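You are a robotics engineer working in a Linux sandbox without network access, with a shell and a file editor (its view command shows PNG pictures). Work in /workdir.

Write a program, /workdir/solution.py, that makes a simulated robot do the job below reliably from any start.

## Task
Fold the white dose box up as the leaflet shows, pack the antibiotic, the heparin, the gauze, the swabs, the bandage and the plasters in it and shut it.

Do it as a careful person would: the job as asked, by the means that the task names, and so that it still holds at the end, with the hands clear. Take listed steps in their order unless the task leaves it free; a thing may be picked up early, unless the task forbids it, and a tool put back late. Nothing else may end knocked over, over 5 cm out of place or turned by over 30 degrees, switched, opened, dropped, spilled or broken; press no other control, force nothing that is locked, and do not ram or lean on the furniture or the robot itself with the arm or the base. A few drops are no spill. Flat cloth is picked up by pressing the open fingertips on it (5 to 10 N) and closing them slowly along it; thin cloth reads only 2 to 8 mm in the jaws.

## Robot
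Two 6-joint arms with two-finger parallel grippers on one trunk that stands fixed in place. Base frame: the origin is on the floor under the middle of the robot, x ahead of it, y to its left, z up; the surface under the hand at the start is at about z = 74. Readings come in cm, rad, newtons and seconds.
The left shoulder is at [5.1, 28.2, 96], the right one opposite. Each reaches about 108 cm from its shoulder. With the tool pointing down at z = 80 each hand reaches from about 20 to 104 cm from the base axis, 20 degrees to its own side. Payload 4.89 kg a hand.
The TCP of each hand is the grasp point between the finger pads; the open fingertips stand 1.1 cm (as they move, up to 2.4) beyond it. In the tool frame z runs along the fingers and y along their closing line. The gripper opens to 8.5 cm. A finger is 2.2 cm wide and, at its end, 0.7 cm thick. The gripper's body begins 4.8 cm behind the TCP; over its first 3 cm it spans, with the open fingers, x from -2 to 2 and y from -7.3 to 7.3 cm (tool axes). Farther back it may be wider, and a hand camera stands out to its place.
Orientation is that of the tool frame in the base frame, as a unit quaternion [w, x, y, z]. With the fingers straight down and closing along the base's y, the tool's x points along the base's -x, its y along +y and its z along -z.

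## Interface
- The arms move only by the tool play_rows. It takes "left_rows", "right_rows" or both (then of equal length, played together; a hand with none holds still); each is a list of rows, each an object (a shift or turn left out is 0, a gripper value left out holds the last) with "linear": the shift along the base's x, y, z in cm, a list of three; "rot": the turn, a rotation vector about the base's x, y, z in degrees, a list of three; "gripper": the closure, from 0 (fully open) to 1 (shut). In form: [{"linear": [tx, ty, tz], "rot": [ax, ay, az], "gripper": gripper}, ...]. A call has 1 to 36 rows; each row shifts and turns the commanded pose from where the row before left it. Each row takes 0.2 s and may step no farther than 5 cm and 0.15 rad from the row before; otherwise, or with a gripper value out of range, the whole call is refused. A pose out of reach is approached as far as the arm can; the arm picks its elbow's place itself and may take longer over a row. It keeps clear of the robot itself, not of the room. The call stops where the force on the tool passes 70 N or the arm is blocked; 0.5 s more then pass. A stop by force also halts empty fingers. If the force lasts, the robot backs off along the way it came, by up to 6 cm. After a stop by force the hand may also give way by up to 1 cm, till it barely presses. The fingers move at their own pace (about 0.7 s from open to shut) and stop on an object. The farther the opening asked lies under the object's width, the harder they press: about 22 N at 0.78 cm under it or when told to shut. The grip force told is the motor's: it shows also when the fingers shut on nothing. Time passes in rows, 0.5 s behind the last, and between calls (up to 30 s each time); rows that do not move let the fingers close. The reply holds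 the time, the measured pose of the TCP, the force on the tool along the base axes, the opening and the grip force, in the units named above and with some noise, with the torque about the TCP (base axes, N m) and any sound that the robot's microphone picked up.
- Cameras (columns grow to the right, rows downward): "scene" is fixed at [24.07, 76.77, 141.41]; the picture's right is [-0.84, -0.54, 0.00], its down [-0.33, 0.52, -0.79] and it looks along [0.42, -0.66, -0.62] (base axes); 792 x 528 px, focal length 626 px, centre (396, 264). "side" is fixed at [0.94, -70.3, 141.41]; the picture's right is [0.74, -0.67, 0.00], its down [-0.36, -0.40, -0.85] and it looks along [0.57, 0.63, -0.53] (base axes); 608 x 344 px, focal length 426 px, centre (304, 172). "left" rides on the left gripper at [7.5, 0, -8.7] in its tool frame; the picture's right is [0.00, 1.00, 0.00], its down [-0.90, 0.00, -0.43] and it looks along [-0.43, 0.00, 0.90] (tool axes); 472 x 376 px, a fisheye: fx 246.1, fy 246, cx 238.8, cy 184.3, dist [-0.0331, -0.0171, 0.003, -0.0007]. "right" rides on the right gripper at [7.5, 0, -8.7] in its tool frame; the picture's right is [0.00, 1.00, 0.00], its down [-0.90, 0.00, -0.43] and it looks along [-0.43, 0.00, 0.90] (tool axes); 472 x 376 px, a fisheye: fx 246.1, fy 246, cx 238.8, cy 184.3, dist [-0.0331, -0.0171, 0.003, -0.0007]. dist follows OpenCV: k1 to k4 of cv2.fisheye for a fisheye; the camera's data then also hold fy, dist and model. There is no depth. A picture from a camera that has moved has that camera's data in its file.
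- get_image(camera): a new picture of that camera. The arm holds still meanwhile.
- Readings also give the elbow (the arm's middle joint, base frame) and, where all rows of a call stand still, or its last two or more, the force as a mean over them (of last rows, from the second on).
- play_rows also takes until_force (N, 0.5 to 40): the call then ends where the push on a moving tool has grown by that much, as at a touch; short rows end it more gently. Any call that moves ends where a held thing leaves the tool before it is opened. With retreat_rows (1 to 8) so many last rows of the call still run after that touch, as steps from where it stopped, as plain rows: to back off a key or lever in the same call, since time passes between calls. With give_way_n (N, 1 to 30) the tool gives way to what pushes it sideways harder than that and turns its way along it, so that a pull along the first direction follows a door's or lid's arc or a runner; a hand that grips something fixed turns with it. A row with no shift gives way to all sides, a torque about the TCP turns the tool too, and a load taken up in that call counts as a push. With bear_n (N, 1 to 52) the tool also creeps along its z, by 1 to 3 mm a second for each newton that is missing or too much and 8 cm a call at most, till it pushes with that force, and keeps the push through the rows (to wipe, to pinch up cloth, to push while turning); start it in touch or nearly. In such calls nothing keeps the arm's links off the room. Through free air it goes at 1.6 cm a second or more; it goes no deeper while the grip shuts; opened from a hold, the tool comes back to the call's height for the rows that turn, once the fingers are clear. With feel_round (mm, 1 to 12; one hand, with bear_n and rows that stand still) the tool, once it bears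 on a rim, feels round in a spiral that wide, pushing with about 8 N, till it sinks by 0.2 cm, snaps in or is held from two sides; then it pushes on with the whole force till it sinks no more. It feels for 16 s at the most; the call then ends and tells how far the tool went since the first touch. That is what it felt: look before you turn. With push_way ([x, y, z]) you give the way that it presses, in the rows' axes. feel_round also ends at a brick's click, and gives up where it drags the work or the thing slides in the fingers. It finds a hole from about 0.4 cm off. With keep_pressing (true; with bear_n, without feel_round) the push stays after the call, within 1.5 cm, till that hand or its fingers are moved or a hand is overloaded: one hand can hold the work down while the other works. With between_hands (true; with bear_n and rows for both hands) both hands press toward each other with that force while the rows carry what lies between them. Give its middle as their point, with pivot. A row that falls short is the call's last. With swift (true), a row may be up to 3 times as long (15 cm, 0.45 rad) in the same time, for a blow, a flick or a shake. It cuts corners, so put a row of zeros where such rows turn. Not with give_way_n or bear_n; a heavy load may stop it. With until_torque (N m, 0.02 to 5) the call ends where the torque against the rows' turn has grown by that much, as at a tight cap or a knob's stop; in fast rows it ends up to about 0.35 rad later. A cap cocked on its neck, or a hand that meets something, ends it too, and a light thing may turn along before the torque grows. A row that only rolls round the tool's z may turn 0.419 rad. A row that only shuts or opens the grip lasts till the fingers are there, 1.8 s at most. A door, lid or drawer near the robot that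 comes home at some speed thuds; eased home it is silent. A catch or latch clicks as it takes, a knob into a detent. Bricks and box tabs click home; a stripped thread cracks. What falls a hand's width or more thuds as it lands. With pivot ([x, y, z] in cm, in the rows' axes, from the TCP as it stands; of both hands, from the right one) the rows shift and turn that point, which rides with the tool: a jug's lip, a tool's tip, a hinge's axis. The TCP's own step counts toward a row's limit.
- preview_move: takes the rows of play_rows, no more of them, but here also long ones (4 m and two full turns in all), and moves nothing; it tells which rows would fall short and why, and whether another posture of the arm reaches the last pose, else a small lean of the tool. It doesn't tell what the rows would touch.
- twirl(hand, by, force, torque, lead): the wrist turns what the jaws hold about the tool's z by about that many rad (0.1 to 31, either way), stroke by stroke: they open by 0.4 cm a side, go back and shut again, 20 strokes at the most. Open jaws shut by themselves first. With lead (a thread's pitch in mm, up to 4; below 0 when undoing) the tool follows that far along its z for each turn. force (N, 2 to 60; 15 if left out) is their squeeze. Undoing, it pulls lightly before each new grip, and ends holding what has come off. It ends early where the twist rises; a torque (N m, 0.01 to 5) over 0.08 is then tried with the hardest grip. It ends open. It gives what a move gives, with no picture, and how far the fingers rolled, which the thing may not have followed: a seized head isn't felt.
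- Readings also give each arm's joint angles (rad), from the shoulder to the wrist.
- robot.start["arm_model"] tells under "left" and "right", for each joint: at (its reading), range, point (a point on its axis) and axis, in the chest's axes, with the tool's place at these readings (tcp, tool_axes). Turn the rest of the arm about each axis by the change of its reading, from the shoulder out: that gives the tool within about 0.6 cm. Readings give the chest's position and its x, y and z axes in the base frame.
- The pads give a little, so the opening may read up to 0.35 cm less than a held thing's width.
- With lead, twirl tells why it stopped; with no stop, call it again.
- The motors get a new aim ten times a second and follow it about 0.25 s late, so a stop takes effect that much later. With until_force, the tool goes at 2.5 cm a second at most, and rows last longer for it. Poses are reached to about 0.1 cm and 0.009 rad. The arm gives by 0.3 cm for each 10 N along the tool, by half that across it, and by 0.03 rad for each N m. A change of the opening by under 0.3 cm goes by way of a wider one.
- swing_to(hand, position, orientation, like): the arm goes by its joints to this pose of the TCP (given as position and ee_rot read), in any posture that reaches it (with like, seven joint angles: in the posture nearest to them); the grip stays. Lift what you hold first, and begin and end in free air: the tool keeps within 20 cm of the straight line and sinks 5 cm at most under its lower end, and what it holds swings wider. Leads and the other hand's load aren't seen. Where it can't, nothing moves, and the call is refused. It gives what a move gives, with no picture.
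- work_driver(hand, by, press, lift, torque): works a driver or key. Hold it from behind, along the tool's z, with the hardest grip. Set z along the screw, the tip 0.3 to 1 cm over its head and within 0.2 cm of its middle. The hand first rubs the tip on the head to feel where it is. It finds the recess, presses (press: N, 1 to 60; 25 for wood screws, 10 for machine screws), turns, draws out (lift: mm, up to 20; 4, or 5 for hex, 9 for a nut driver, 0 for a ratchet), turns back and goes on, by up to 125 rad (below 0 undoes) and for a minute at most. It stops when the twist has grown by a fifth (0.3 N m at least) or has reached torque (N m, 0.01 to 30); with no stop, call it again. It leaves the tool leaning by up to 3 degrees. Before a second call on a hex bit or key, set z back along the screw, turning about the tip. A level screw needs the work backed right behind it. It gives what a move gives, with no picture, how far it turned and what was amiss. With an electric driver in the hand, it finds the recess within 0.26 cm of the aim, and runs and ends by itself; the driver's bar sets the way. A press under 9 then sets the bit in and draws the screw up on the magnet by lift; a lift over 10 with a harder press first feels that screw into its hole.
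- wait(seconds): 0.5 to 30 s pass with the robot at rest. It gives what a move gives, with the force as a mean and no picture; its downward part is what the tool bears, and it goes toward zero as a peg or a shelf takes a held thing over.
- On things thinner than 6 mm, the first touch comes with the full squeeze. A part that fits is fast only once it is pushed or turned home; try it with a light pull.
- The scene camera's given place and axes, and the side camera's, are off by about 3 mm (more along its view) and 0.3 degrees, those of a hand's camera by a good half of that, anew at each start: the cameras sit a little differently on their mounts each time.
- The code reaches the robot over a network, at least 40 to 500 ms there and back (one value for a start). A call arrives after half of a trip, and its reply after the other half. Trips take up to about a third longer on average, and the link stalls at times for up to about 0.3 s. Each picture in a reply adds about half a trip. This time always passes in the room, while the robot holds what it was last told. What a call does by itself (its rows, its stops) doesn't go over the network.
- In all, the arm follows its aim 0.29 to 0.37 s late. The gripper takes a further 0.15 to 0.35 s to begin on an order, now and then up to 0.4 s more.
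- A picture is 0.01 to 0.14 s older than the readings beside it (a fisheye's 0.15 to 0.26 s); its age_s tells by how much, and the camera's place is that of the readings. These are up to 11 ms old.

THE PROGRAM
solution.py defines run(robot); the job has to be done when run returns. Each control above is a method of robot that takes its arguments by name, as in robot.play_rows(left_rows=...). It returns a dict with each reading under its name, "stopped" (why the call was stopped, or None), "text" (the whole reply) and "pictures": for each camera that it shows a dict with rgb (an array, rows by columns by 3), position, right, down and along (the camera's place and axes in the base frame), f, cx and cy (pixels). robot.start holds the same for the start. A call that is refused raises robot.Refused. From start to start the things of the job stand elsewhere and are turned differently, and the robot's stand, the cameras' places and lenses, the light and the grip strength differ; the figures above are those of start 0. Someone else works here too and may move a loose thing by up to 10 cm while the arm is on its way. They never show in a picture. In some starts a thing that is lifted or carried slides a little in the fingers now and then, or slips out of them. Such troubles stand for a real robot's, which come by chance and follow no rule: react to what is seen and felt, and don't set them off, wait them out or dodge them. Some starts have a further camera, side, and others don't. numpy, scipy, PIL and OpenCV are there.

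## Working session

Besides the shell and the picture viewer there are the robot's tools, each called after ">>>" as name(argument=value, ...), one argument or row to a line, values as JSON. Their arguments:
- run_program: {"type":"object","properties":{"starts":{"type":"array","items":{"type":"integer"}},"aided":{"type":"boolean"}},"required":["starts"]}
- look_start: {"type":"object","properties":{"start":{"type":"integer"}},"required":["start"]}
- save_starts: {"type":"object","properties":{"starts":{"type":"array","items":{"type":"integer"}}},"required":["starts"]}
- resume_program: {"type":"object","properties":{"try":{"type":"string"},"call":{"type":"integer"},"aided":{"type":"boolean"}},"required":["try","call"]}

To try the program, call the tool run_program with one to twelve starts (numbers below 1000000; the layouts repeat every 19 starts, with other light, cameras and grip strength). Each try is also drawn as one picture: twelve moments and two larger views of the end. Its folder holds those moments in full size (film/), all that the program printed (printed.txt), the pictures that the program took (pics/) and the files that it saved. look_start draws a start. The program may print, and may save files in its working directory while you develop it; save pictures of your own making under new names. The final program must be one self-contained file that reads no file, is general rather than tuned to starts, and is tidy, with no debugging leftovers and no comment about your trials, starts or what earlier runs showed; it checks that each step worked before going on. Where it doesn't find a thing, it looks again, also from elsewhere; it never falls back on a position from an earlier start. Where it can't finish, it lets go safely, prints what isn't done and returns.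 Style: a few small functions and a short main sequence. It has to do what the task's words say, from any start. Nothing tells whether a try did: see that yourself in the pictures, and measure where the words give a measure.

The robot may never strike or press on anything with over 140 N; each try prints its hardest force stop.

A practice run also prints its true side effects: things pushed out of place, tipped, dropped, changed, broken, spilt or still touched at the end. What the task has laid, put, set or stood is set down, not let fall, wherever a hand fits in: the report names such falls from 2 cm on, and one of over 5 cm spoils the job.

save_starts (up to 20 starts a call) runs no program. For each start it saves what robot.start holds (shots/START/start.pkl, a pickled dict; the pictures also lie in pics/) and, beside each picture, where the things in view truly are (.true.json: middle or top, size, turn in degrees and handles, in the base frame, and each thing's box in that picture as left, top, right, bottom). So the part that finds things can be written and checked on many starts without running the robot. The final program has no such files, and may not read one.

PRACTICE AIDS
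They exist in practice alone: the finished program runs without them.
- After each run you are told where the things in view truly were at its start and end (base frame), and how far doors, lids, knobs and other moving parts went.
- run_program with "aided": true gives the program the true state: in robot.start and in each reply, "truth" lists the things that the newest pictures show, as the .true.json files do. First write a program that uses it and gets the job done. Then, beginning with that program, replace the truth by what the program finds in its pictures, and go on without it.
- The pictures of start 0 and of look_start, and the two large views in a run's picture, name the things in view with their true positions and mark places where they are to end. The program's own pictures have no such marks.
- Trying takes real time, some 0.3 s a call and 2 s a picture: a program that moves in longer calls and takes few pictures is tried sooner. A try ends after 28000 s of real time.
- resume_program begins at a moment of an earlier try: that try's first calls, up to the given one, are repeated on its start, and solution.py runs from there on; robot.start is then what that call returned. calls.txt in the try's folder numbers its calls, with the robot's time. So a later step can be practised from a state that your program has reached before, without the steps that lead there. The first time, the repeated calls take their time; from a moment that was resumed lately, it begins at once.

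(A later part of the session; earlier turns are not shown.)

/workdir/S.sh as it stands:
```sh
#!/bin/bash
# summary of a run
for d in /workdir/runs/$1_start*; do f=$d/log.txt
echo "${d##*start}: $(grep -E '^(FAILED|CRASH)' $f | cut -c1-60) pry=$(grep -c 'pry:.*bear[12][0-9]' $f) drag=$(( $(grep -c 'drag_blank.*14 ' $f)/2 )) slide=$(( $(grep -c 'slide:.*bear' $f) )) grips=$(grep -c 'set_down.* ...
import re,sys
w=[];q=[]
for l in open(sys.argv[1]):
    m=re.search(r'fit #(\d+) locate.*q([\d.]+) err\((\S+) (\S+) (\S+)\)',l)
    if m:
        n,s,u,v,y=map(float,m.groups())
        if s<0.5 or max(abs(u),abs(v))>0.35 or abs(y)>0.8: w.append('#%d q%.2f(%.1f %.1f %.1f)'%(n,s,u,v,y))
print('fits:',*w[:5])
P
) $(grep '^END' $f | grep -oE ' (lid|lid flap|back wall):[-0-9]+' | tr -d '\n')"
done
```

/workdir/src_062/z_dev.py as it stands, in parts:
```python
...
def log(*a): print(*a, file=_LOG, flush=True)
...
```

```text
truly, at the start (base frame, cm): white dose box middle [63.8, 9.6, 74.1], turned 163.0 degrees; antibiotic middle [55.8, 41.5, 75.1], turned 90.0 degrees; white dose box inside top [63.8, 9.4, 74.3], turned 163.0 degrees; heparin middle [88.8, 38.4, 75.0], turned -105.0 degrees; gauze middle [65.1, 38.9, 75.0], turned -122.0 degrees; swabs middle [77.2, -33.0, 75.1], turned 83.0 degrees; bandage middle [56.0, -33.5, 75.2], turned -12.0 degrees; plasters middle [64.1, -50.1, 74.9], turned -92.0 degrees; white dose box left lid wing middle [68.7, -17.6, 74.1], turned to 0.0 degrees (shut 90.0, open 0.0); white dose box lid flap middle [53.2, -24.3, 74.1], turned to 0.0 degrees (shut 90.0, open 0.0); white dose box lid middle [56.6, -13.4, 74.1], turned to 0.0 degrees (shut 90.0, open 0.0); white dose box inner wall middle [69.3, 27.0, 74.1], turned to -0.0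 degrees (shut 90.0, open 0.0); white dose box wall top middle [68.4, 24.2, 74.1], turned to -0.0 degrees (shut 90.0, open 0.0); white dose box front wall middle [67.5, 21.3, 74.1], turned to -0.0 degrees (shut 90.0, open 0.0); white dose box left back ear middle [73.3, -6.2, 74.1], turned to 0.0 degrees (shut 90.0, open 0.0); white dose box right front ear middle [54.3, 25.4, 74.1], turned to -0.0 degrees (shut 90.0, open 0.0)
truly, at the end (base frame, cm): white dose box middle [64.5, 9.0, 74.1], turned 179.0 degrees; antibiotic middle [65.3, 4.3, 75.4], turned 89.0 degrees; white dose box inside top [64.5, 8.8, 74.3], turned 179.0 degrees; heparin middle [65.7, 12.4, 75.3], turned -91.0 degrees; gauze middle [59.1, 12.5, 75.3], turned 179.0 degrees; swabs middle [71.4, 12.0, 75.4], turned -1.0 degrees; bandage middle [70.9, 5.4, 75.5], turned -1.0 degrees; plasters middle [59.1, 5.6, 75.2], turned 179.0 degrees; white dose box wall top middle [64.6, 18.4, 79.5], turned to 77.8 degrees (shut 90.0, open 0.0); white dose box front wall middle [64.6, 18.7, 76.8], turned to 89.6 degrees (shut 90.0, open 0.0); white dose box right front ear middle [56.4, 18.5, 76.8], turned to 89.6 degrees (shut 90.0, open 0.0); white dose box inner wall middle [64.6, 18.0, 77.0], turned to 101.2 degrees (shut 90.0, open 0.0); white dose box lid flap middle [64.6, 17.6, 76.6], turned to 87.5 degrees (shut 90.0, open 0.0); white dose box left front ear middle [72.9, 18.2, 76.8], turned to 89.6 degrees (shut 90.0, open 0.0); white dose box lid middle [64.5, 8.5, 79.1], turned to 92.7 degrees (shut 90.0, open 0.0); white dose box right lid wing middle [54.0, 8.9, 77.0], turned to 95.5 degrees (shut 90.0, open 0.0)
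truly, parts that move: white dose box left lid wing turns from 90 (shut) to 0 (open) degrees: 0 at the start, 0 to 172 on the way, 99 at the end; white dose box lid flap turns from 90 (shut) to 0 (open) degrees: 0 at the start, 0 to 136.4 on the way, 87.5 at the end; white dose box lid turns from 90 (shut) to 0 (open) degrees: 0 at the start, -2.8 to 92.7 on the way, 92.7 at the end; white dose box inner wall turns from 90 (shut) to 0 (open) degrees: -0 at the start, -0 to 123.3 on the way, 101.2 at the end; white dose box wall top turns from 90 (shut) to 0 (open) degrees: -0 at the start, -0 to 80.3 on the way, 77.8 at the end; white dose box front wall turns from 90 (shut) to 0 (open) degrees: -0 at the start, -0.1 to 90.6 on the way, 89.6 at the end; white dose box left back ear turns from 90 (shut) to 0 (open) degrees: 0 at the start, -22.4 to 162.9 on the way, 89.6 at the end; white dose box right front ear turns from 90 (shut) to 0 (open) degrees: -0 at the start, -9.2 to 160.7 on the way, 89.6 at the end
The box is folded, packed and shut.

start 2053: the program ran to its end; ended at 1020 s after 389 calls; force stops 0; side effects: none; picture: runs/062_start2053/film.png
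truly, at the start (base frame, cm): white dose box middle [55.3, 5.8, 74.1], turned -180.0 degrees; antibiotic middle [45.9, 40.7, 75.1], turned -30.0 degrees; white dose box inside top [55.3, 5.6, 74.3], turned -180.0 degrees; heparin middle [62.2, 35.3, 75.0], turned -82.0 degrees; gauze middle [83.0, 32.9, 75.0], turned 117.0 degrees; swabs middle [86.0, -28.3, 75.1], turned -157.0 degrees; bandage middle [55.9, -40.1, 75.2], turned -171.0 degrees; plasters middle [77.2, -42.1, 74.9], turned 83.0 degrees; white dose box lid flap middle [55.5, -29.7, 74.1], turned to 0.0 degrees (shut 90.0, open 0.0); white dose box lid middle [55.5, -18.3, 74.1], turned to 0.0 degrees (shut 90.0, open 0.0); white dose box right lid wing middle [42.7, -18.8, 74.1], turned to 0.0 degrees (shut 90.0, open 0.0); white dose box left lid wing middle [68.3, -18.6, 74.1], turned to 0.0 degrees (shut 90.0, open 0.0); white dose box back wall middle [55.4, -6.5, 74.1], turned to -0.0 degrees (shut 90.0, open 0.0); white dose box left front ear middle [69.1, 18.1, 74.1], turned to -0.0 degrees (shut 90.0, open 0.0); white dose box inner wall middle [55.2, 24.0, 74.1], turned to -0.0 degrees (shut 90.0, open 0.0); white dose box wall top middle [55.3, 21.1, 74.1], turned to -0.0 degrees (shut 90.0, open 0.0)
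truly, at the end (base frame, cm): white dose box middle [55.3, 7.1, 74.1], turned 179.0 degrees; antibiotic middle [56.1, 2.1, 75.4], turned -91.0 degrees; white dose box inside top [55.3, 6.9, 74.3], turned 179.0 degrees; heparin middle [56.5, 10.6, 75.3], turned -91.0 degrees; gauze middle [49.7, 10.8, 75.3], turned 179.0 degrees; swabs middle [62.1, 10.3, 75.4], turned 179.0 degrees; bandage middle [61.9, 3.4, 75.5], turned 179.0 degrees; plasters middle [49.4, 3.4, 75.2], turned -2.0 degrees; white dose box wall top middle [55.5, 16.4, 79.5], turned to 78.4 degrees (shut 90.0, open 0.0); white dose box right front ear middle [47.3, 16.6, 76.8], turned to 89.6 degrees (shut 90.0, open 0.0); white dose box front wall middle [55.5, 16.8, 76.8], turned to 89.6 degrees (shut 90.0, open 0.0); white dose box inner wall middle [55.5, 16.1, 77.0], turned to 100.7 degrees (shut 90.0, open 0.0); white dose box lid flap middle [55.5, 15.6, 76.6], turned to 86.6 degrees (shut 90.0, open 0.0); white dose box lid middle [55.3, 6.5, 79.1], turned to 93.4 degrees (shut 90.0, open 0.0); white dose box right side middle [44.1, 7.3, 76.8], turned to 89.6 degrees (shut 90.0, open 0.0); white dose box right lid wing middle [44.9, 7.0, 77.0], turned to 99.2 degrees (shut 90.0, open 0.0)
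truly, parts that move: white dose box lid flap turns from 90 (shut) to 0 (open) degrees: 0 at the start, 0 to 135.8 on the way, 86.6 at the end; white dose box lid turns from 90 (shut) to 0 (open) degrees: 0 at the start, -2.4 to 93.4 on the way, 93.4 at the end; white dose box right lid wing turns from 90 (shut) to 0 (open) degrees: 0 at the start, 0 to 171.4 on the way, 99.2 at the end; white dose box left lid wing turns from 90 (shut) to 0 (open) degrees: 0 at the start, 0 to 172 on the way, 99.5 at the end; white dose box back wall turns from 90 (shut) to 0 (open) degrees: -0 at the start, -0 to 89.8 on the way, 88.6 at the end; white dose box left front ear turns from 90 (shut) to 0 (open) degrees: -0 at the start, -22.9 to 160.8 on the way, 89.6 at the end; white dose box inner wall turns from 90 (shut) to 0 (open) degrees: -0 at the start, -0 to 123.8 on the way, 100.7 at the end; white dose box wall top turns from 90 (shut) to 0 (open) degrees: -0 at the start, -0 to 81.4 on the way, 78.4 at the end
The box is folded, packed and shut.

start 2098: the program ran to its end; ended at 1058 s after 417 calls; force stops 0; side effects: none; picture: runs/062_start2098/film.png
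truly, at the start (base frame, cm): white dose box middle [65.5, 6.3, 74.1], turned 163.0 degrees; antibiotic middle [71.4, 44.8, 75.1], turned 164.0 degrees; white dose box inside top [65.5, 6.1, 74.3], turned 163.0 degrees; heparin middle [57.3, 38.1, 75.0], turned -111.0 degrees; gauze middle [85.4, 32.4, 75.0], turned 30.0 degrees; swabs middle [74.6, -35.4, 75.1], turned -111.0 degrees; bandage middle [72.0, -51.8, 75.2], turned -30.0 degrees; plasters middle [95.5, -40.9, 74.9], turned -61.0 degrees; white dose box lid middle [58.3, -16.7, 74.1], turned to 0.0 degrees (shut 90.0, open 0.0); white dose box inner wall middle [71.0, 23.7, 74.1], turned to -0.0 degrees (shut 90.0, open 0.0); white dose box lid flap middle [54.9, -27.6, 74.1], turned to 0.0 degrees (shut 90.0, open 0.0); white dose box wall top middle [70.1, 20.9, 74.1], turned to -0.0 degrees (shut 90.0, open 0.0); white dose box left lid wing middle [70.4, -20.9, 74.1], turned to 0.0 degrees (shut 90.0, open 0.0); white dose box back wall middle [61.8, -5.5, 74.1], turned to -0.0 degrees (shut 90.0, open 0.0); white dose box front wall middle [69.2, 18.0, 74.1], turned to -0.0 degrees (shut 90.0, open 0.0); white dose box right lid wing middle [46.0, -13.2, 74.1], turned to 0.0 degrees (shut 90.0, open 0.0)
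truly, at the end (base frame, cm): white dose box middle [65.6, 9.0, 74.1], turned 178.0 degrees; antibiotic middle [66.5, 4.3, 75.4], turned 88.0 degrees; white dose box inside top [65.6, 8.8, 74.3], turned 178.0 degrees; heparin middle [66.8, 12.3, 75.3], turned -92.0 degrees; gauze middle [60.0, 12.5, 75.3], turned -2.0 degrees; swabs middle [72.5, 11.9, 75.4], turned 178.0 degrees; bandage middle [72.3, 5.1, 75.5], turned -2.0 degrees; plasters middle [60.0, 5.5, 75.2], turned -2.0 degrees; white dose box wall top middle [66.0, 18.3, 79.5], turned to 77.7 degrees (shut 90.0, open 0.0); white dose box front wall middle [66.0, 18.6, 76.8], turned to 89.6 degrees (shut 90.0, open 0.0); white dose box right front ear middle [57.7, 18.6, 76.8], turned to 89.6 degrees (shut 90.0, open 0.0); white dose box inner wall middle [65.9, 17.9, 77.0], turned to 101.3 degrees (shut 90.0, open 0.0); white dose box lid flap middle [65.9, 17.5, 76.6], turned to 85.7 degrees (shut 90.0, open 0.0); white dose box left front ear middle [74.2, 18.0, 76.8], turned to 89.6 degrees (shut 90.0, open 0.0); white dose box lid middle [65.6, 8.3, 79.1], turned to 94.1 degrees (shut 90.0, open 0.0); white dose box right side middle [54.5, 9.3, 76.8], turned to 89.8 degrees (shut 90.0, open 0.0)
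truly, parts that move: white dose box lid turns from 90 (shut) to 0 (open) degrees: 0 at the start, -2.4 to 94.1 on the way, 94.1 at the end; white dose box inner wall turns from 90 (shut) to 0 (open) degrees: -0 at the start, -0 to 123.6 on the way, 101.3 at the end; white dose box lid flap turns from 90 (shut) to 0 (open) degrees: 0 at the start, 0 to 138 on the way, 85.7 at the end; white dose box wall top turns from 90 (shut) to 0 (open) degrees: -0 at the start, -0 to 80.5 on the way, 77.7 at the end; white dose box left lid wing turns from 90 (shut) to 0 (open) degrees: 0 at the start, 0 to 172 on the way, 99.8 at the end; white dose box back wall turns from 90 (shut) to 0 (open) degrees: -0 at the start, -0 to 89.4 on the way, 87.8 at the end; white dose box front wall turns from 90 (shut) to 0 (open) degrees: -0 at the start, -0.1 to 90.6 on the way, 89.6 at the end; white dose box right lid wing turns from 90 (shut) to 0 (open) degrees: 0 at the start, 0 to 169.4 on the way, 98 at the end
The box is folded, packed and shut.

start 2135: the program ran to its end; ended at 847 s after 372 calls; force stops 0; side effects: none; picture: runs/062_start2135/film.png
truly, at the start (base frame, cm): white dose box middle [63.9, -2.1, 74.1], turned -173.0 degrees; antibiotic middle [50.8, 32.9, 75.1], turned 107.0 degrees; white dose box inside top [63.9, -2.3, 74.3], turned -173.0 degrees; heparin middle [59.4, 24.5, 75.0], turned 173.0 degrees; gauze middle [81.1, 27.9, 75.0], turned -100.0 degrees; swabs middle [62.1, -48.4, 75.1], turned 153.0 degrees; bandage middle [75.7, -55.8, 75.2], turned -174.0 degrees; plasters middle [78.0, -46.4, 74.9], turned 17.0 degrees; white dose box right lid wing middle [54.4, -28.1, 74.1], turned to 0.0 degrees (shut 90.0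, open 0.0); white dose box inner wall middle [61.6, 16.0, 74.1], turned to -0.0 degrees (shut 90.0, open 0.0); white dose box wall top middle [62.0, 13.1, 74.1], turned to -0.0 degrees (shut 90.0, open 0.0); white dose box lid middle [67.0, -26.1, 74.1], turned to 0.0 degrees (shut 90.0, open 0.0); white dose box front wall middle [62.3, 10.1, 74.1], turned to -0.0 degrees (shut 90.0, open 0.0); white dose box lid flap middle [68.5, -37.3, 74.1], turned to 0.0 degrees (shut 90.0, open 0.0); white dose box right back ear middle [51.8, -16.1, 74.1], turned to 0.0 degrees (shut 90.0, open 0.0); white dose box right front ear middle [48.7, 8.2, 74.1], turned to -0.0 degrees (shut 90.0, open 0.0)
truly, at the end (base frame, cm): white dose box middle [65.0, 0.3, 74.1], turned -177.0 degrees; antibiotic middle [66.3, -4.3, 75.4], turned 93.0 degrees; white dose box inside top [65.1, 0.2, 74.3], turned -177.0 degrees; heparin middle [65.8, 3.9, 75.3], turned 93.0 degrees; gauze middle [59.0, 3.5, 75.3], turned -177.0 degrees; swabs middle [71.5, 4.0, 75.4], turned -178.0 degrees; bandage middle [71.8, -3.0, 75.5], turned -177.0 degrees; plasters middle [59.5, -3.6, 75.2], turned 2.0 degrees; white dose box wall top middle [64.6, 9.7, 79.5], turned to 77.7 degrees (shut 90.0, open 0.0); white dose box front wall middle [64.6, 10.0, 76.8], turned to 89.6 degrees (shut 90.0, open 0.0); white dose box right front ear middle [56.4, 9.3, 76.8], turned to 89.6 degrees (shut 90.0, open 0.0); white dose box inner wall middle [64.6, 9.3, 77.0], turned to 101.3 degrees (shut 90.0, open 0.0); white dose box lid flap middle [64.6, 8.8, 76.8], turned to 86.3 degrees (shut 90.0, open 0.0); white dose box left front ear middle [72.8, 10.1, 76.7], turned to 89.6 degrees (shut 90.0, open 0.0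); white dose box lid middle [65.1, -0.4, 79.2], turned to 93.5 degrees (shut 90.0, open 0.0); white dose box right side middle [53.9, -0.2, 76.8], turned to 89.9 degrees (shut 90.0, open 0.0)
truly, parts that move: white dose box right lid wing turns from 90 (shut) to 0 (open) degrees: 0 at the start, 0 to 168.1 on the way, 96.4 at the end; white dose box inner wall turns from 90 (shut) to 0 (open) degrees: -0 at the start, -0 to 123.9 on the way, 101.3 at the end; white dose box wall top turns from 90 (shut) to 0 (open) degrees: -0 at the start, -0 to 80.7 on the way, 77.7 at the end; white dose box lid turns from 90 (shut) to 0 (open) degrees: 0 at the start, -2.8 to 93.5 on the way, 93.5 at the end; white dose box front wall turns from 90 (shut) to 0 (open) degrees: -0 at the start, -0.1 to 90.6 on the way, 89.6 at the end; white dose box lid flap turns from 90 (shut) to 0 (open) degrees: 0 at the start, 0 to 138.6 on the way, 86.3 at the end; white dose box right back ear turns from 90 (shut) to 0 (open) degrees: 0 at the start, -14.3 to 161.9 on the way, 89.6 at the end; white dose box right front ear turns from 90 (shut) to 0 (open) degrees: -0 at the start, -14.3 to 161.9 on the way, 89.6 at the end
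The box is folded, packed and shut.

start 2174: the program ran to its end; ended at 884 s after 386 calls; force stops 0; side effects: none; picture: runs/062_start2174/film.png
truly, at the start (base frame, cm): white dose box middle [65.5, 6.3, 74.1], turned 163.0 degrees; antibiotic middle [71.4, 44.8, 75.1], turned 164.0 degrees; white dose box inside top [65.5, 6.1, 74.3], turned 163.0 degrees; heparin middle [57.3, 38.1, 75.0], turned -111.0 degrees; gauze middle [85.4, 32.4, 75.0], turned 30.0 degrees; swabs middle [74.6, -35.4, 75.1], turned -111.0 degrees; bandage middle [72.0, -51.8, 75.2], turned -30.0 degrees; plasters middle [95.5, -40.9, 74.9], turned -61.0 degrees; white dose box lid flap middle [54.9, -27.6, 74.1], turned to 0.0 degrees (shut 90.0, open 0.0); white dose box lid middle [58.3, -16.7, 74.1], turned to 0.0 degrees (shut 90.0, open 0.0); white dose box left lid wing middle [70.4, -20.9, 74.1], turned to 0.0 degrees (shut 90.0, open 0.0); white dose box inner wall middle [71.0, 23.7, 74.1], turned to -0.0 degrees (shut 90.0, open 0.0); white dose box right front ear middle [56.0, 22.1, 74.1], turned to -0.0 degrees (shut 90.0, open 0.0); white dose box wall top middle [70.1, 20.9, 74.1], turned to -0.0 degrees (shut 90.0, open 0.0); white dose box right lid wing middle [46.0, -13.2, 74.1], turned to 0.0 degrees (shut 90.0, open 0.0); white dose box front wall middle [69.2, 18.0, 74.1], turned to -0.0 degrees (shut 90.0, open 0.0)
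truly, at the end (base frame, cm): white dose box middle [65.8, 9.1, 74.1], turned 179.0 degrees; antibiotic middle [66.7, 4.3, 75.4], turned 88.0 degrees; white dose box inside top [65.8, 8.9, 74.3], turned 179.0 degrees; heparin middle [66.9, 12.5, 75.3], turned -91.0 degrees; gauze middle [60.2, 12.7, 75.3], turned -2.0 degrees; swabs middle [72.4, 12.4, 75.4], turned 179.0 degrees; bandage middle [72.3, 5.4, 75.5], turned -1.0 degrees; plasters middle [60.2, 5.6, 75.2], turned -1.0 degrees; white dose box wall top middle [66.0, 18.5, 79.5], turned to 78.2 degrees (shut 90.0, open 0.0); white dose box front wall middle [66.1, 18.8, 76.8], turned to 89.6 degrees (shut 90.0, open 0.0); white dose box right front ear middle [57.8, 18.6, 76.8], turned to 89.6 degrees (shut 90.0, open 0.0); white dose box inner wall middle [66.0, 18.1, 77.0], turned to 100.8 degrees (shut 90.0, open 0.0); white dose box lid flap middle [66.0, 17.7, 76.6], turned to 87.8 degrees (shut 90.0, open 0.0); white dose box left front ear middle [74.3, 18.3, 76.8], turned to 89.6 degrees (shut 90.0, open 0.0); white dose box lid middle [65.8, 8.6, 79.1], turned to 92.4 degrees (shut 90.0, open 0.0); white dose box right lid wing middle [55.4, 9.1, 77.0], turned to 96.6 degrees (shut 90.0, open 0.0)
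truly, parts that move: white dose box lid flap turns from 90 (shut) to 0 (open) degrees: 0 at the start, 0 to 136.6 on the way, 87.8 at the end; white dose box lid turns from 90 (shut) to 0 (open) degrees: 0 at the start, -2.8 to 92.4 on the way, 92.4 at the end; white dose box left lid wing turns from 90 (shut) to 0 (open) degrees: 0 at the start, 0 to 172 on the way, 99.2 at the end; white dose box inner wall turns from 90 (shut) to 0 (open) degrees: -0 at the start, -0 to 123.2 on the way, 100.8 at the end; white dose box right front ear turns from 90 (shut) to 0 (open) degrees: -0 at the start, -11.3 to 163.8 on the way, 89.6 at the end; white dose box wall top turns from 90 (shut) to 0 (open) degrees: -0 at the start, -0 to 80.9 on the way, 78.2 at the end; white dose box right lid wing turns from 90 (shut) to 0 (open) degrees: 0 at the start, 0 to 168 on the way, 96.6 at the end; white dose box front wall turns from 90 (shut) to 0 (open) degrees: -0 at the start, -0.1 to 90.6 on the way, 89.6 at the end
The box is folded, packed and shut.

start 2212: the program ran to its end; ended at 928 s after 397 calls; force stops 0; side effects: none; picture: runs/062_start2212/film.png
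truly, at the start (base frame, cm): white dose box middle [65.5, 6.3, 74.1], turned 163.0 degrees; antibiotic middle [71.4, 44.8, 75.1], turned 164.0 degrees; white dose box inside top [65.5, 6.1, 74.3], turned 163.0 degrees; heparin middle [57.3, 38.1, 75.0], turned -111.0 degrees; gauze middle [85.4, 32.4, 75.0], turned 30.0 degrees; swabs middle [74.6, -35.4, 75.1], turned -111.0 degrees; bandage middle [72.0, -51.8, 75.2], turned -30.0 degrees; plasters middle [95.5, -40.9, 74.9], turned -61.0 degrees; white dose box inner wall middle [71.0, 23.7, 74.1], turned to -0.0 degrees (shut 90.0, open 0.0); white dose box wall top middle [70.1, 20.9, 74.1], turned to -0.0 degrees (shut 90.0, open 0.0); white dose box right front ear middle [56.0, 22.1, 74.1], turned to -0.0 degrees (shut 90.0, open 0.0); white dose box front wall middle [69.2, 18.0, 74.1], turned to -0.0 degrees (shut 90.0, open 0.0); white dose box left lid wing middle [70.4, -20.9, 74.1], turned to 0.0 degrees (shut 90.0, open 0.0); white dose box lid middle [58.3, -16.7, 74.1], turned to 0.0 degrees (shut 90.0, open 0.0); white dose box lid flap middle [54.9, -27.6, 74.1], turned to 0.0 degrees (shut 90.0, open 0.0); white dose box left back ear middle [75.0, -9.6, 74.1], turned to 0.0 degrees (shut 90.0, open 0.0)
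truly, at the end (base frame, cm): white dose box middle [66.0, 6.7, 74.1], turned 179.0 degrees; antibiotic middle [67.0, 2.1, 75.4], turned 89.0 degrees; white dose box inside top [66.0, 6.6, 74.3], turned 179.0 degrees; heparin middle [67.2, 10.2, 75.3], turned -91.0 degrees; gauze middle [61.0, 10.3, 75.3], turned -1.0 degrees; swabs middle [73.1, 9.9, 75.4], turned 179.0 degrees; bandage middle [72.6, 3.2, 75.5], turned -1.0 degrees; plasters middle [60.5, 3.3, 75.2], turned -1.0 degrees; white dose box wall top middle [66.2, 16.1, 79.5], turned to 78.1 degrees (shut 90.0, open 0.0); white dose box front wall middle [66.2, 16.4, 76.8], turned to 89.6 degrees (shut 90.0, open 0.0); white dose box right front ear middle [58.0, 16.2, 76.8], turned to 89.6 degrees (shut 90.0, open 0.0); white dose box inner wall middle [66.2, 15.7, 77.0], turned to 101.0 degrees (shut 90.0, open 0.0); white dose box lid flap middle [66.2, 15.3, 76.6], turned to 87.3 degrees (shut 90.0, open 0.0); white dose box left front ear middle [74.5, 15.9, 76.8], turned to 89.6 degrees (shut 90.0, open 0.0); white dose box lid middle [66.0, 6.2, 79.1], turned to 92.8 degrees (shut 90.0, open 0.0); white dose box right side middle [54.9, 7.0, 76.8], turned to 90.1 degrees (shut 90.0, open 0.0)
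truly, parts that move: white dose box inner wall turns from 90 (shut) to 0 (open) degrees: -0 at the start, -0 to 123.8 on the way, 101 at the end; white dose box wall top turns from 90 (shut) to 0 (open) degrees: -0 at the start, -0 to 80.7 on the way, 78.1 at the end; white dose box right front ear turns from 90 (shut) to 0 (open) degrees: -0 at the start, -12 to 160.3 on the way, 89.6 at the end; white dose box front wall turns from 90 (shut) to 0 (open) degrees: -0 at the start, -0 to 90.6 on the way, 89.6 at the end; white dose box left lid wing turns from 90 (shut) to 0 (open) degrees: 0 at the start, 0 to 172 on the way, 99.1 at the end; white dose box lid turns from 90 (shut) to 0 (open) degrees: 0 at the start, -2.8 to 92.8 on the way, 92.8 at the end; white dose box lid flap turns from 90 (shut) to 0 (open) degrees: 0 at the start, 0 to 135.9 on the way, 87.3 at the end; white dose box left back ear turns from 90 (shut) to 0 (open) degrees: 0 at the start, -19.1 to 162.9 on the way, 89.6 at the end
The box is folded, packed and shut.

start 2250: the program ran to its end; ended at 927 s after 398 calls; force stops 0; side effects: none; picture: runs/062_start2250/film.png
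truly, at the start (base frame, cm): white dose box middle [65.5, 6.3, 74.1], turned 163.0 degrees; antibiotic middle [71.4, 44.8, 75.1], turned 164.0 degrees; white dose box inside top [65.5, 6.1, 74.3], turned 163.0 degrees; heparin middle [57.3, 38.1, 75.0], turned -111.0 degrees; gauze middle [85.4, 32.4, 75.0], turned 30.0 degrees; swabs middle [74.6, -35.4, 75.1], turned -111.0 degrees; bandage middle [72.0, -51.8, 75.2], turned -30.0 degrees; plasters middle [95.5, -40.9, 74.9], turned -61.0 degrees; white dose box inner wall middle [71.0, 23.7, 74.1], turned to -0.0 degrees (shut 90.0, open 0.0); white dose box wall top middle [70.1, 20.9, 74.1], turned to -0.0 degrees (shut 90.0, open 0.0); white dose box front wall middle [69.2, 18.0, 74.1], turned to -0.0 degrees (shut 90.0, open 0.0); white dose box right front ear middle [56.0, 22.1, 74.1], turned to -0.0 degrees (shut 90.0, open 0.0); white dose box lid middle [58.3, -16.7, 74.1], turned to 0.0 degrees (shut 90.0, open 0.0); white dose box left front ear middle [82.4, 13.8, 74.1], turned to -0.0 degrees (shut 90.0, open 0.0); white dose box right lid wing middle [46.0, -13.2, 74.1], turned to 0.0 degrees (shut 90.0, open 0.0); white dose box lid flap middle [54.9, -27.6, 74.1], turned to 0.0 degrees (shut 90.0, open 0.0)
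truly, at the end (base frame, cm): white dose box middle [65.6, 8.8, 74.1], turned 178.0 degrees; antibiotic middle [66.3, 4.0, 75.4], turned 88.0 degrees; white dose box inside top [65.6, 8.6, 74.3], turned 178.0 degrees; heparin middle [66.7, 12.1, 75.3], turned -92.0 degrees; gauze middle [59.8, 12.4, 75.3], turned -2.0 degrees; swabs middle [72.1, 11.9, 75.4], turned 177.0 degrees; bandage middle [71.8, 5.0, 75.5], turned -2.0 degrees; plasters middle [59.9, 5.2, 75.2], turned -2.0 degrees; white dose box wall top middle [66.0, 18.2, 79.5], turned to 77.6 degrees (shut 90.0, open 0.0); white dose box front wall middle [66.0, 18.5, 76.8], turned to 89.6 degrees (shut 90.0, open 0.0); white dose box right front ear middle [57.7, 18.5, 76.8], turned to 89.6 degrees (shut 90.0, open 0.0); white dose box inner wall middle [65.9, 17.8, 77.0], turned to 101.4 degrees (shut 90.0, open 0.0); white dose box lid flap middle [65.9, 17.4, 76.6], turned to 88.0 degrees (shut 90.0, open 0.0); white dose box left front ear middle [74.1, 17.8, 76.7], turned to 89.6 degrees (shut 90.0, open 0.0); white dose box lid middle [65.6, 8.3, 79.1], turned to 92.2 degrees (shut 90.0, open 0.0); white dose box right lid wing middle [55.1, 9.0, 77.0], turned to 95.6 degrees (shut 90.0, open 0.0)
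truly, parts that move: white dose box inner wall turns from 90 (shut) to 0 (open) degrees: -0 at the start, -0 to 123.7 on the way, 101.4 at the end; white dose box wall top turns from 90 (shut) to 0 (open) degrees: -0 at the start, -0 to 80.3 on the way, 77.6 at the end; white dose box front wall turns from 90 (shut) to 0 (open) degrees: -0 at the start, -0.1 to 90.6 on the way, 89.6 at the end; white dose box right front ear turns from 90 (shut) to 0 (open) degrees: -0 at the start, -9.8 to 163.5 on the way, 89.6 at the end; white dose box lid turns from 90 (shut) to 0 (open) degrees: 0 at the start, -2.7 to 92.2 on the way, 92.2 at the end; white dose box left front ear turns from 90 (shut) to 0 (open) degrees: -0 at the start, -19 to 161.5 on the way, 89.6 at the end; white dose box right lid wing turns from 90 (shut) to 0 (open) degrees: 0 at the start, 0 to 166.4 on the way, 95.6 at the end; white dose box lid flap turns from 90 (shut) to 0 (open) degrees: 0 at the start, 0 to 136.4 on the way, 88 at the end
The box is folded, packed and shut.

start 2293: the program ran to its end; ended at 994 s after 443 calls; force stops 0; side effects: none; picture: runs/062_start2293/film.png
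truly, at the start (base frame, cm): white dose box middle [65.1, 6.3, 74.1], turned 153.0 degrees; antibiotic middle [64.2, 44.2, 75.1], turned -141.0 degrees; white dose box inside top [65.0, 6.2, 74.3], turned 153.0 degrees; heparin middle [58.0, 34.6, 75.0], turned 129.0 degrees; gauze middle [81.9, 44.2, 75.0], turned 4.0 degrees; swabs middle [65.3, -30.4, 75.1], turned -178.0 degrees; bandage middle [56.9, -36.0, 75.2], turned 104.0 degrees; plasters middle [78.9, -31.7, 74.9], turned 41.0 degrees; white dose box right front ear middle [58.5, 23.6, 74.1], turned to -0.0 degrees (shut 90.0, open 0.0); white dose box right side middle [52.8, 12.7, 74.1], turned to 0.0 degrees (shut 90.0, open 0.0); white dose box lid middle [54.0, -15.1, 74.1], turned to -0.0 degrees (shut 90.0, open 0.0); white dose box lid flap middle [48.8, -25.2, 74.1], turned to 0.0 degrees (shut 90.0, open 0.0); white dose box inner wall middle [73.5, 22.5, 74.1], turned to -0.0 degrees (shut 90.0, open 0.0); white dose box wall top middle [72.2, 19.9, 74.1], turned to -0.0 degrees (shut 90.0, open 0.0); white dose box front wall middle [70.8, 17.3, 74.1], turned to -0.0 degrees (shut 90.0, open 0.0); white dose box left lid wing middle [65.2, -21.3, 74.1], turned to 0.0 degrees (shut 90.0, open 0.0)
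truly, at the end (base frame, cm): white dose box middle [64.9, 11.3, 74.1], turned 178.0 degrees; antibiotic middle [65.5, 6.3, 75.4], turned -93.0 degrees; white dose box inside top [64.9, 11.1, 74.3], turned 178.0 degrees; heparin middle [65.8, 14.7, 75.3], turned 88.0 degrees; gauze middle [59.4, 15.0, 75.3], turned -3.0 degrees; swabs middle [71.4, 14.3, 75.4], turned 178.0 degrees; bandage middle [71.1, 7.1, 75.5], turned 177.0 degrees; plasters middle [58.8, 7.9, 75.2], turned -3.0 degrees; white dose box wall top middle [65.3, 20.6, 79.5], turned to 78.1 degrees (shut 90.0, open 0.0); white dose box front wall middle [65.3, 20.9, 76.8], turned to 89.6 degrees (shut 90.0, open 0.0); white dose box right front ear middle [57.1, 21.0, 76.8], turned to 89.6 degrees (shut 90.0, open 0.0); white dose box lid flap middle [65.3, 19.8, 77.5], turned to 88.1 degrees (shut 90.0, open 0.0); white dose box inner wall middle [65.3, 20.2, 77.0], turned to 100.9 degrees (shut 90.0, open 0.0); white dose box left front ear middle [73.5, 20.2, 76.7], turned to 89.6 degrees (shut 90.0, open 0.0); white dose box lid middle [64.9, 10.6, 79.6], turned to 91.5 degrees (shut 90.0, open 0.0); white dose box right lid wing middle [54.4, 11.4, 77.5], turned to 96.7 degrees (shut 90.0, open 0.0)
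truly, parts that move: white dose box right front ear turns from 90 (shut) to 0 (open) degrees: -0 at the start, -6.8 to 161.5 on the way, 89.6 at the end; white dose box right side turns from 90 (shut) to 0 (open) degrees: 0 at the start, 0 to 138 on the way, 89.5 at the end; white dose box lid turns from 90 (shut) to 0 (open) degrees: -0 at the start, -2.8 to 91.9 on the way, 91.5 at the end; white dose box lid flap turns from 90 (shut) to 0 (open) degrees: 0 at the start, 0 to 136.2 on the way, 88.1 at the end; white dose box inner wall turns from 90 (shut) to 0 (open) degrees: -0 at the start, -0 to 123.6 on the way, 100.9 at the end; white dose box wall top turns from 90 (shut) to 0 (open) degrees: -0 at the start, -0 to 80.8 on the way, 78.1 at the end; white dose box front wall turns from 90 (shut) to 0 (open) degrees: -0 at the start, -0.1 to 90.6 on the way, 89.6 at the end; white dose box left lid wing turns from 90 (shut) to 0 (open) degrees: 0 at the start, 0 to 172 on the way, 99.2 at the end
The box is folded, packed and shut.

start 2331: the program ran to its end; ended at 948 s after 401 calls; force stops 0; side effects: none; picture: runs/062_start2331/film.png
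truly, at the start (base frame, cm): white dose box middle [65.1, 6.4, 74.1], turned 153.0 degrees; antibiotic middle [64.2, 44.2, 75.1], turned -140.0 degrees; white dose box inside top [65.0, 6.2, 74.3], turned 153.0 degrees; heparin middle [58.0, 34.7, 75.0], turned 129.0 degrees; gauze middle [81.9, 44.2, 75.0], turned 4.0 degrees; swabs middle [65.3, -30.4, 75.1], turned -178.0 degrees; bandage middle [56.9, -36.0, 75.2], turned 104.0 degrees; plasters middle [78.9, -31.6, 74.9], turned 41.0 degrees; white dose box left lid wing middle [65.2, -21.3, 74.1], turned to 0.0 degrees (shut 90.0, open 0.0); white dose box left back ear middle [71.7, -10.9, 74.1], turned to 0.0 degrees (shut 90.0, open 0.0); white dose box right front ear middle [58.5, 23.6, 74.1], turned to -0.0 degrees (shut 90.0, open 0.0); white dose box inner wall middle [73.5, 22.6, 74.1], turned to -0.0 degrees (shut 90.0, open 0.0); white dose box wall top middle [72.1, 20.0, 74.1], turned to -0.0 degrees (shut 90.0, open 0.0); white dose box lid middle [54.0, -15.1, 74.1], turned to -0.0 degrees (shut 90.0, open 0.0); white dose box lid flap middle [48.8, -25.1, 74.1], turned to 0.0 degrees (shut 90.0, open 0.0); white dose box front wall middle [70.8, 17.3, 74.1], turned to -0.0 degrees (shut 90.0, open 0.0)
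truly, at the end (base frame, cm): white dose box middle [64.6, 10.8, 74.1], turned 177.0 degrees; antibiotic middle [65.3, 5.9, 75.4], turned -93.0 degrees; white dose box inside top [64.6, 10.6, 74.3], turned 177.0 degrees; heparin middle [65.6, 14.1, 75.3], turned 87.0 degrees; gauze middle [58.9, 14.4, 75.3], turned -3.0 degrees; swabs middle [71.4, 13.6, 75.4], turned 177.0 degrees; bandage middle [70.8, 6.9, 75.5], turned 177.0 degrees; plasters middle [58.7, 7.4, 75.2], turned -2.0 degrees; white dose box wall top middle [65.0, 20.1, 79.5], turned to 79.9 degrees (shut 90.0, open 0.0); white dose box front wall middle [65.0, 20.5, 76.8], turned to 89.6 degrees (shut 90.0, open 0.0); white dose box right front ear middle [56.8, 20.5, 76.8], turned to 89.6 degrees (shut 90.0, open 0.0); white dose box lid flap middle [65.0, 19.3, 77.5], turned to 88.0 degrees (shut 90.0, open 0.0); white dose box inner wall middle [65.0, 19.8, 77.0], turned to 99.3 degrees (shut 90.0, open 0.0); white dose box left front ear middle [73.2, 19.7, 76.7], turned to 89.6 degrees (shut 90.0, open 0.0); white dose box lid middle [64.5, 10.1, 79.6], turned to 91.6 degrees (shut 90.0, open 0.0); white dose box right lid wing middle [54.2, 10.9, 77.5], turned to 97.9 degrees (shut 90.0, open 0.0)
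truly, parts that move: white dose box left lid wing turns from 90 (shut) to 0 (open) degrees: 0 at the start, 0 to 172 on the way, 99.3 at the end; white dose box left back ear turns from 90 (shut) to 0 (open) degrees: 0 at the start, -17.3 to 161.5 on the way, 89.5 at the end; white dose box right front ear turns from 90 (shut) to 0 (open) degrees: -0 at the start, -16.9 to 160.7 on the way, 89.6 at the end; white dose box inner wall turns from 90 (shut) to 0 (open) degrees: -0 at the start, -0 to 125.7 on the way, 99.3 at the end; white dose box wall top turns from 90 (shut) to 0 (open) degrees: -0 at the start, -0 to 81.9 on the way, 79.9 at the end; white dose box lid turns from 90 (shut) to 0 (open) degrees: -0 at the start, -2.8 to 91.9 on the way, 91.6 at the end; white dose box lid flap turns from 90 (shut) to 0 (open) degrees: 0 at the start, 0 to 135.7 on the way, 88 at the end; white dose box front wall turns from 90 (shut) to 0 (open) degrees: -0 at the start, -0.1 to 90.6 on the way, 89.6 at the end
The box is folded, packed and shut.
```

```bash
cd /workdir; cp -r src src_062; ./S.sh 062; cat > F.py <<'P'
import glob,re,sys
def ang(l,n='iw|wt|fw'): return ' '.join(re.findall(r'\b(?:%s)-?\d+'%n,l))
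def F(l): return re.search(r'F(\(.*?\))',l)[1]
for f in sorted(glob.glob(f'runs/{sys.argv[1]}_start*/log.txt')):
    L=open(f).read().split('\n')
    t=[k for k,l in enumerate(L) if 'turn_inner_wall' in l]
    if not t: continue
    k=t[0]
    roll=[l for l in L if 'roll_inner_wall' in l]
    print(f.split('/')[1][9:].ljust(5),'pry',ang(L[k-5]),'| scoop',F(L[k-2]),'| grip',ang(L[k-1]),F(L[k-1]),'| turn',ang(L[k]),F(L[k]),'| rest',ang(L[k+2]),'| roll',len(roll)-6,ang(roll[-1]),'| pins',sum('hold_down' in l and 'pin:' in l for l in L))
P
python3 F.py 062; grep -h '!!' runs/062_*/log.txt | sed 's/^#[0-9]* [0-9.]* \([a-z_]*\):[^ ]* .*!!/\1/' | sed 's/[0-9]\+/N/g' | cut -c1-150 | sort | uniq -c | sort -rn
```

```text
1212:  pry=8 drag=1 slide=0 grips=6 tabs=4 reach= fits:  lid flap:88 lid:92 back wall:90
2014:  pry=8 drag=3 slide=0 grips=7 tabs=4 reach= fits:  lid flap:88 lid:93 back wall:89
202:  pry=8 drag=1 slide=0 grips=6 tabs=5 reach= fits:  lid flap:87 lid:93 back wall:88
2053:  pry=10 drag=1 slide=0 grips=6 tabs=4 reach= fits:  lid flap:87 lid:93 back wall:89
2098:  pry=8 drag=3 slide=0 grips=7 tabs=4 reach= fits:  lid:94 lid flap:86 back wall:88
2135:  pry=8 drag=1 slide=0 grips=7 tabs=4 reach= fits:  lid:94 lid flap:86 back wall:88
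2174:  pry=8 drag=4 slide=0 grips=7 tabs=4 reach= fits:  lid flap:88 lid:92 back wall:90
2212:  pry=8 drag=3 slide=0 grips=7 tabs=4 reach= fits:  lid:93 lid flap:87 back wall:89
2250:  pry=9 drag=3 slide=0 grips=7 tabs=4 reach=#175seat_tabs:1066.rise  fits:  lid:92 lid flap:88 back wall:90
2293:  pry=8 drag=3 slide=0 grips=8 tabs=4 reach= fits:  lid:92 lid flap:88 back wall:88
2331:  pry=9 drag=3 slide=0 grips=8 tabs=4 reach= fits:  lid:92 lid flap:88 back wall:88
707:  pry=8 drag=2 slide=0 grips=7 tabs=5 reach= fits:  lid flap:88 lid:92 back wall:88
1212  pry iw40 wt17 | scoop (-0.5 1.5 -0.9) | grip iw38 wt14 fw3 (0.9 -7.4 0.3) | turn iw99 wt14 fw2 (-2.0 0.8 1.9) | rest iw51 wt5 fw24 | roll 3 iw120 fw90 wt59 | pins 5
2014  pry iw41 wt16 | scoop (1.4 2.3 -0.9) | grip iw40 wt13 fw2 (1.9 -6.0 1.6) | turn iw102 wt12 (-2.7 -5.9 3.6) | rest iw53 wt4 fw23 | roll 3 iw120 fw90 wt59 | pins 5
202   pry iw41 wt16 | scoop (-0.2 2.9 0.7) | grip iw39 wt13 fw3 (0.7 -6.2 2.5) | turn iw101 wt13 (-6.3 -2.5 2.1) | rest iw53 wt4 fw23 | roll 5 iw120 fw90 wt59 | pins 5
2053  pry iw42 wt15 | scoop (0.3 1.4 0.1) | grip iw40 wt12 fw3 (2.0 -9.6 1.7) | turn iw102 wt12 (-1.8 -4.7 2.4) | rest iw53 wt3 fw24 | roll 3 iw120 fw90 wt59 | pins 5
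2098  pry iw41 wt17 | scoop (-0.8 2.4 -0.9) | grip iw40 wt14 fw2 (1.1 -8.6 2.4) | turn iw102 wt12 (-0.6 -11.8 2.0) | rest iw53 wt5 fw22 | roll 3 iw120 fw90 wt59 | pins 5
2135  pry iw36 wt20 | scoop (-0.6 2.1 0.1) | grip iw36 wt17 fw3 (1.8 -10.1 1.2) | turn iw98 wt16 (-2.9 -2.7 1.5) | rest iw51 wt7 fw23 | roll 3 iw120 fw90 wt59 | pins 5
2174  pry iw40 wt17 | scoop (-0.5 2.1 -0.2) | grip iw40 wt15 fw1 (0.1 -8.3 3.1) | turn iw103 wt12 (-0.5 -7.9 2.4) | rest iw53 wt6 fw23 | roll 3 iw120 fw90 wt59 | pins 5
2212  pry iw45 wt16 | scoop (-0.1 1.3 0.2) | grip iw41 wt12 fw3 (3.3 -7.0 1.0) | turn iw104 wt12 (-0.9 -2.0 2.2) | rest iw53 wt4 fw24 | roll 3 iw120 fw90 wt59 | pins 5
2250  pry iw41 wt16 | scoop (-0.2 2.6 -0.3) | grip iw40 wt12 fw3 (-0.6 -8.1 0.6) | turn iw102 wt13 (-1.6 -4.0 1.7) | rest iw53 wt4 fw24 | roll 3 iw120 fw90 wt59 | pins 5
2293  pry iw40 wt17 | scoop (0.2 2.8 0.3) | grip iw39 wt14 fw2 (1.7 -9.4 1.5) | turn iw103 wt12 (1.9 -6.7 6.3) | rest iw53 wt5 fw23 | roll 4 iw120 fw90 wt59 | pins 5
2331  pry iw40 wt18 | scoop (-0.5 1.9 -0.4) | grip iw37 wt15 fw4 (-0.3 -6.1 1.3) | turn iw99 wt16 fw1 (0.2 2.5 2.1) | rest iw48 wt6 fw24 | roll 3 iw121 fw91 wt58 | pins 5
707   pry iw33 wt23 | scoop (0.9 1.2 -0.5) | grip iw33 wt20 fw3 (2.2 -8.9 -0.4) | turn iw95 wt19 (1.6 -1.4 2.1) | rest iw48 wt8 fw24 | roll 4 iw121 fw90 wt59 | pins 5
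     44 set_down stopped in row N (right hand): F
     39 set_down stopped in row N (left hand): F
     12 seat_tabs heard: click, click
     12 press_lid stopped in row N (right hand): F
     10 draw stopped in row N (right hand): F
      5 draw stopped in row N (left hand): F
      3 carry stopped in row N (right hand): the held thing left the tool; the commanded pose is now the measured one
      2 fold_ear stopped in row N (right hand): the held thing left the tool; the commanded pose is now the measured one
      2 carry stopped in row N (left hand): the held thing left the tool; the commanded pose is now the measured one
      1 seat_tabs right hand out of reach, approached as far as the arm can: row N (row N: the arm would meet the other arm; short by N.N cm and N.N rad)
      1 roll_inner_wall stopped in row N (left hand): F
      1 grip stopped in row N (right hand): the held thing left the tool; the commanded pose is now the measured one
```

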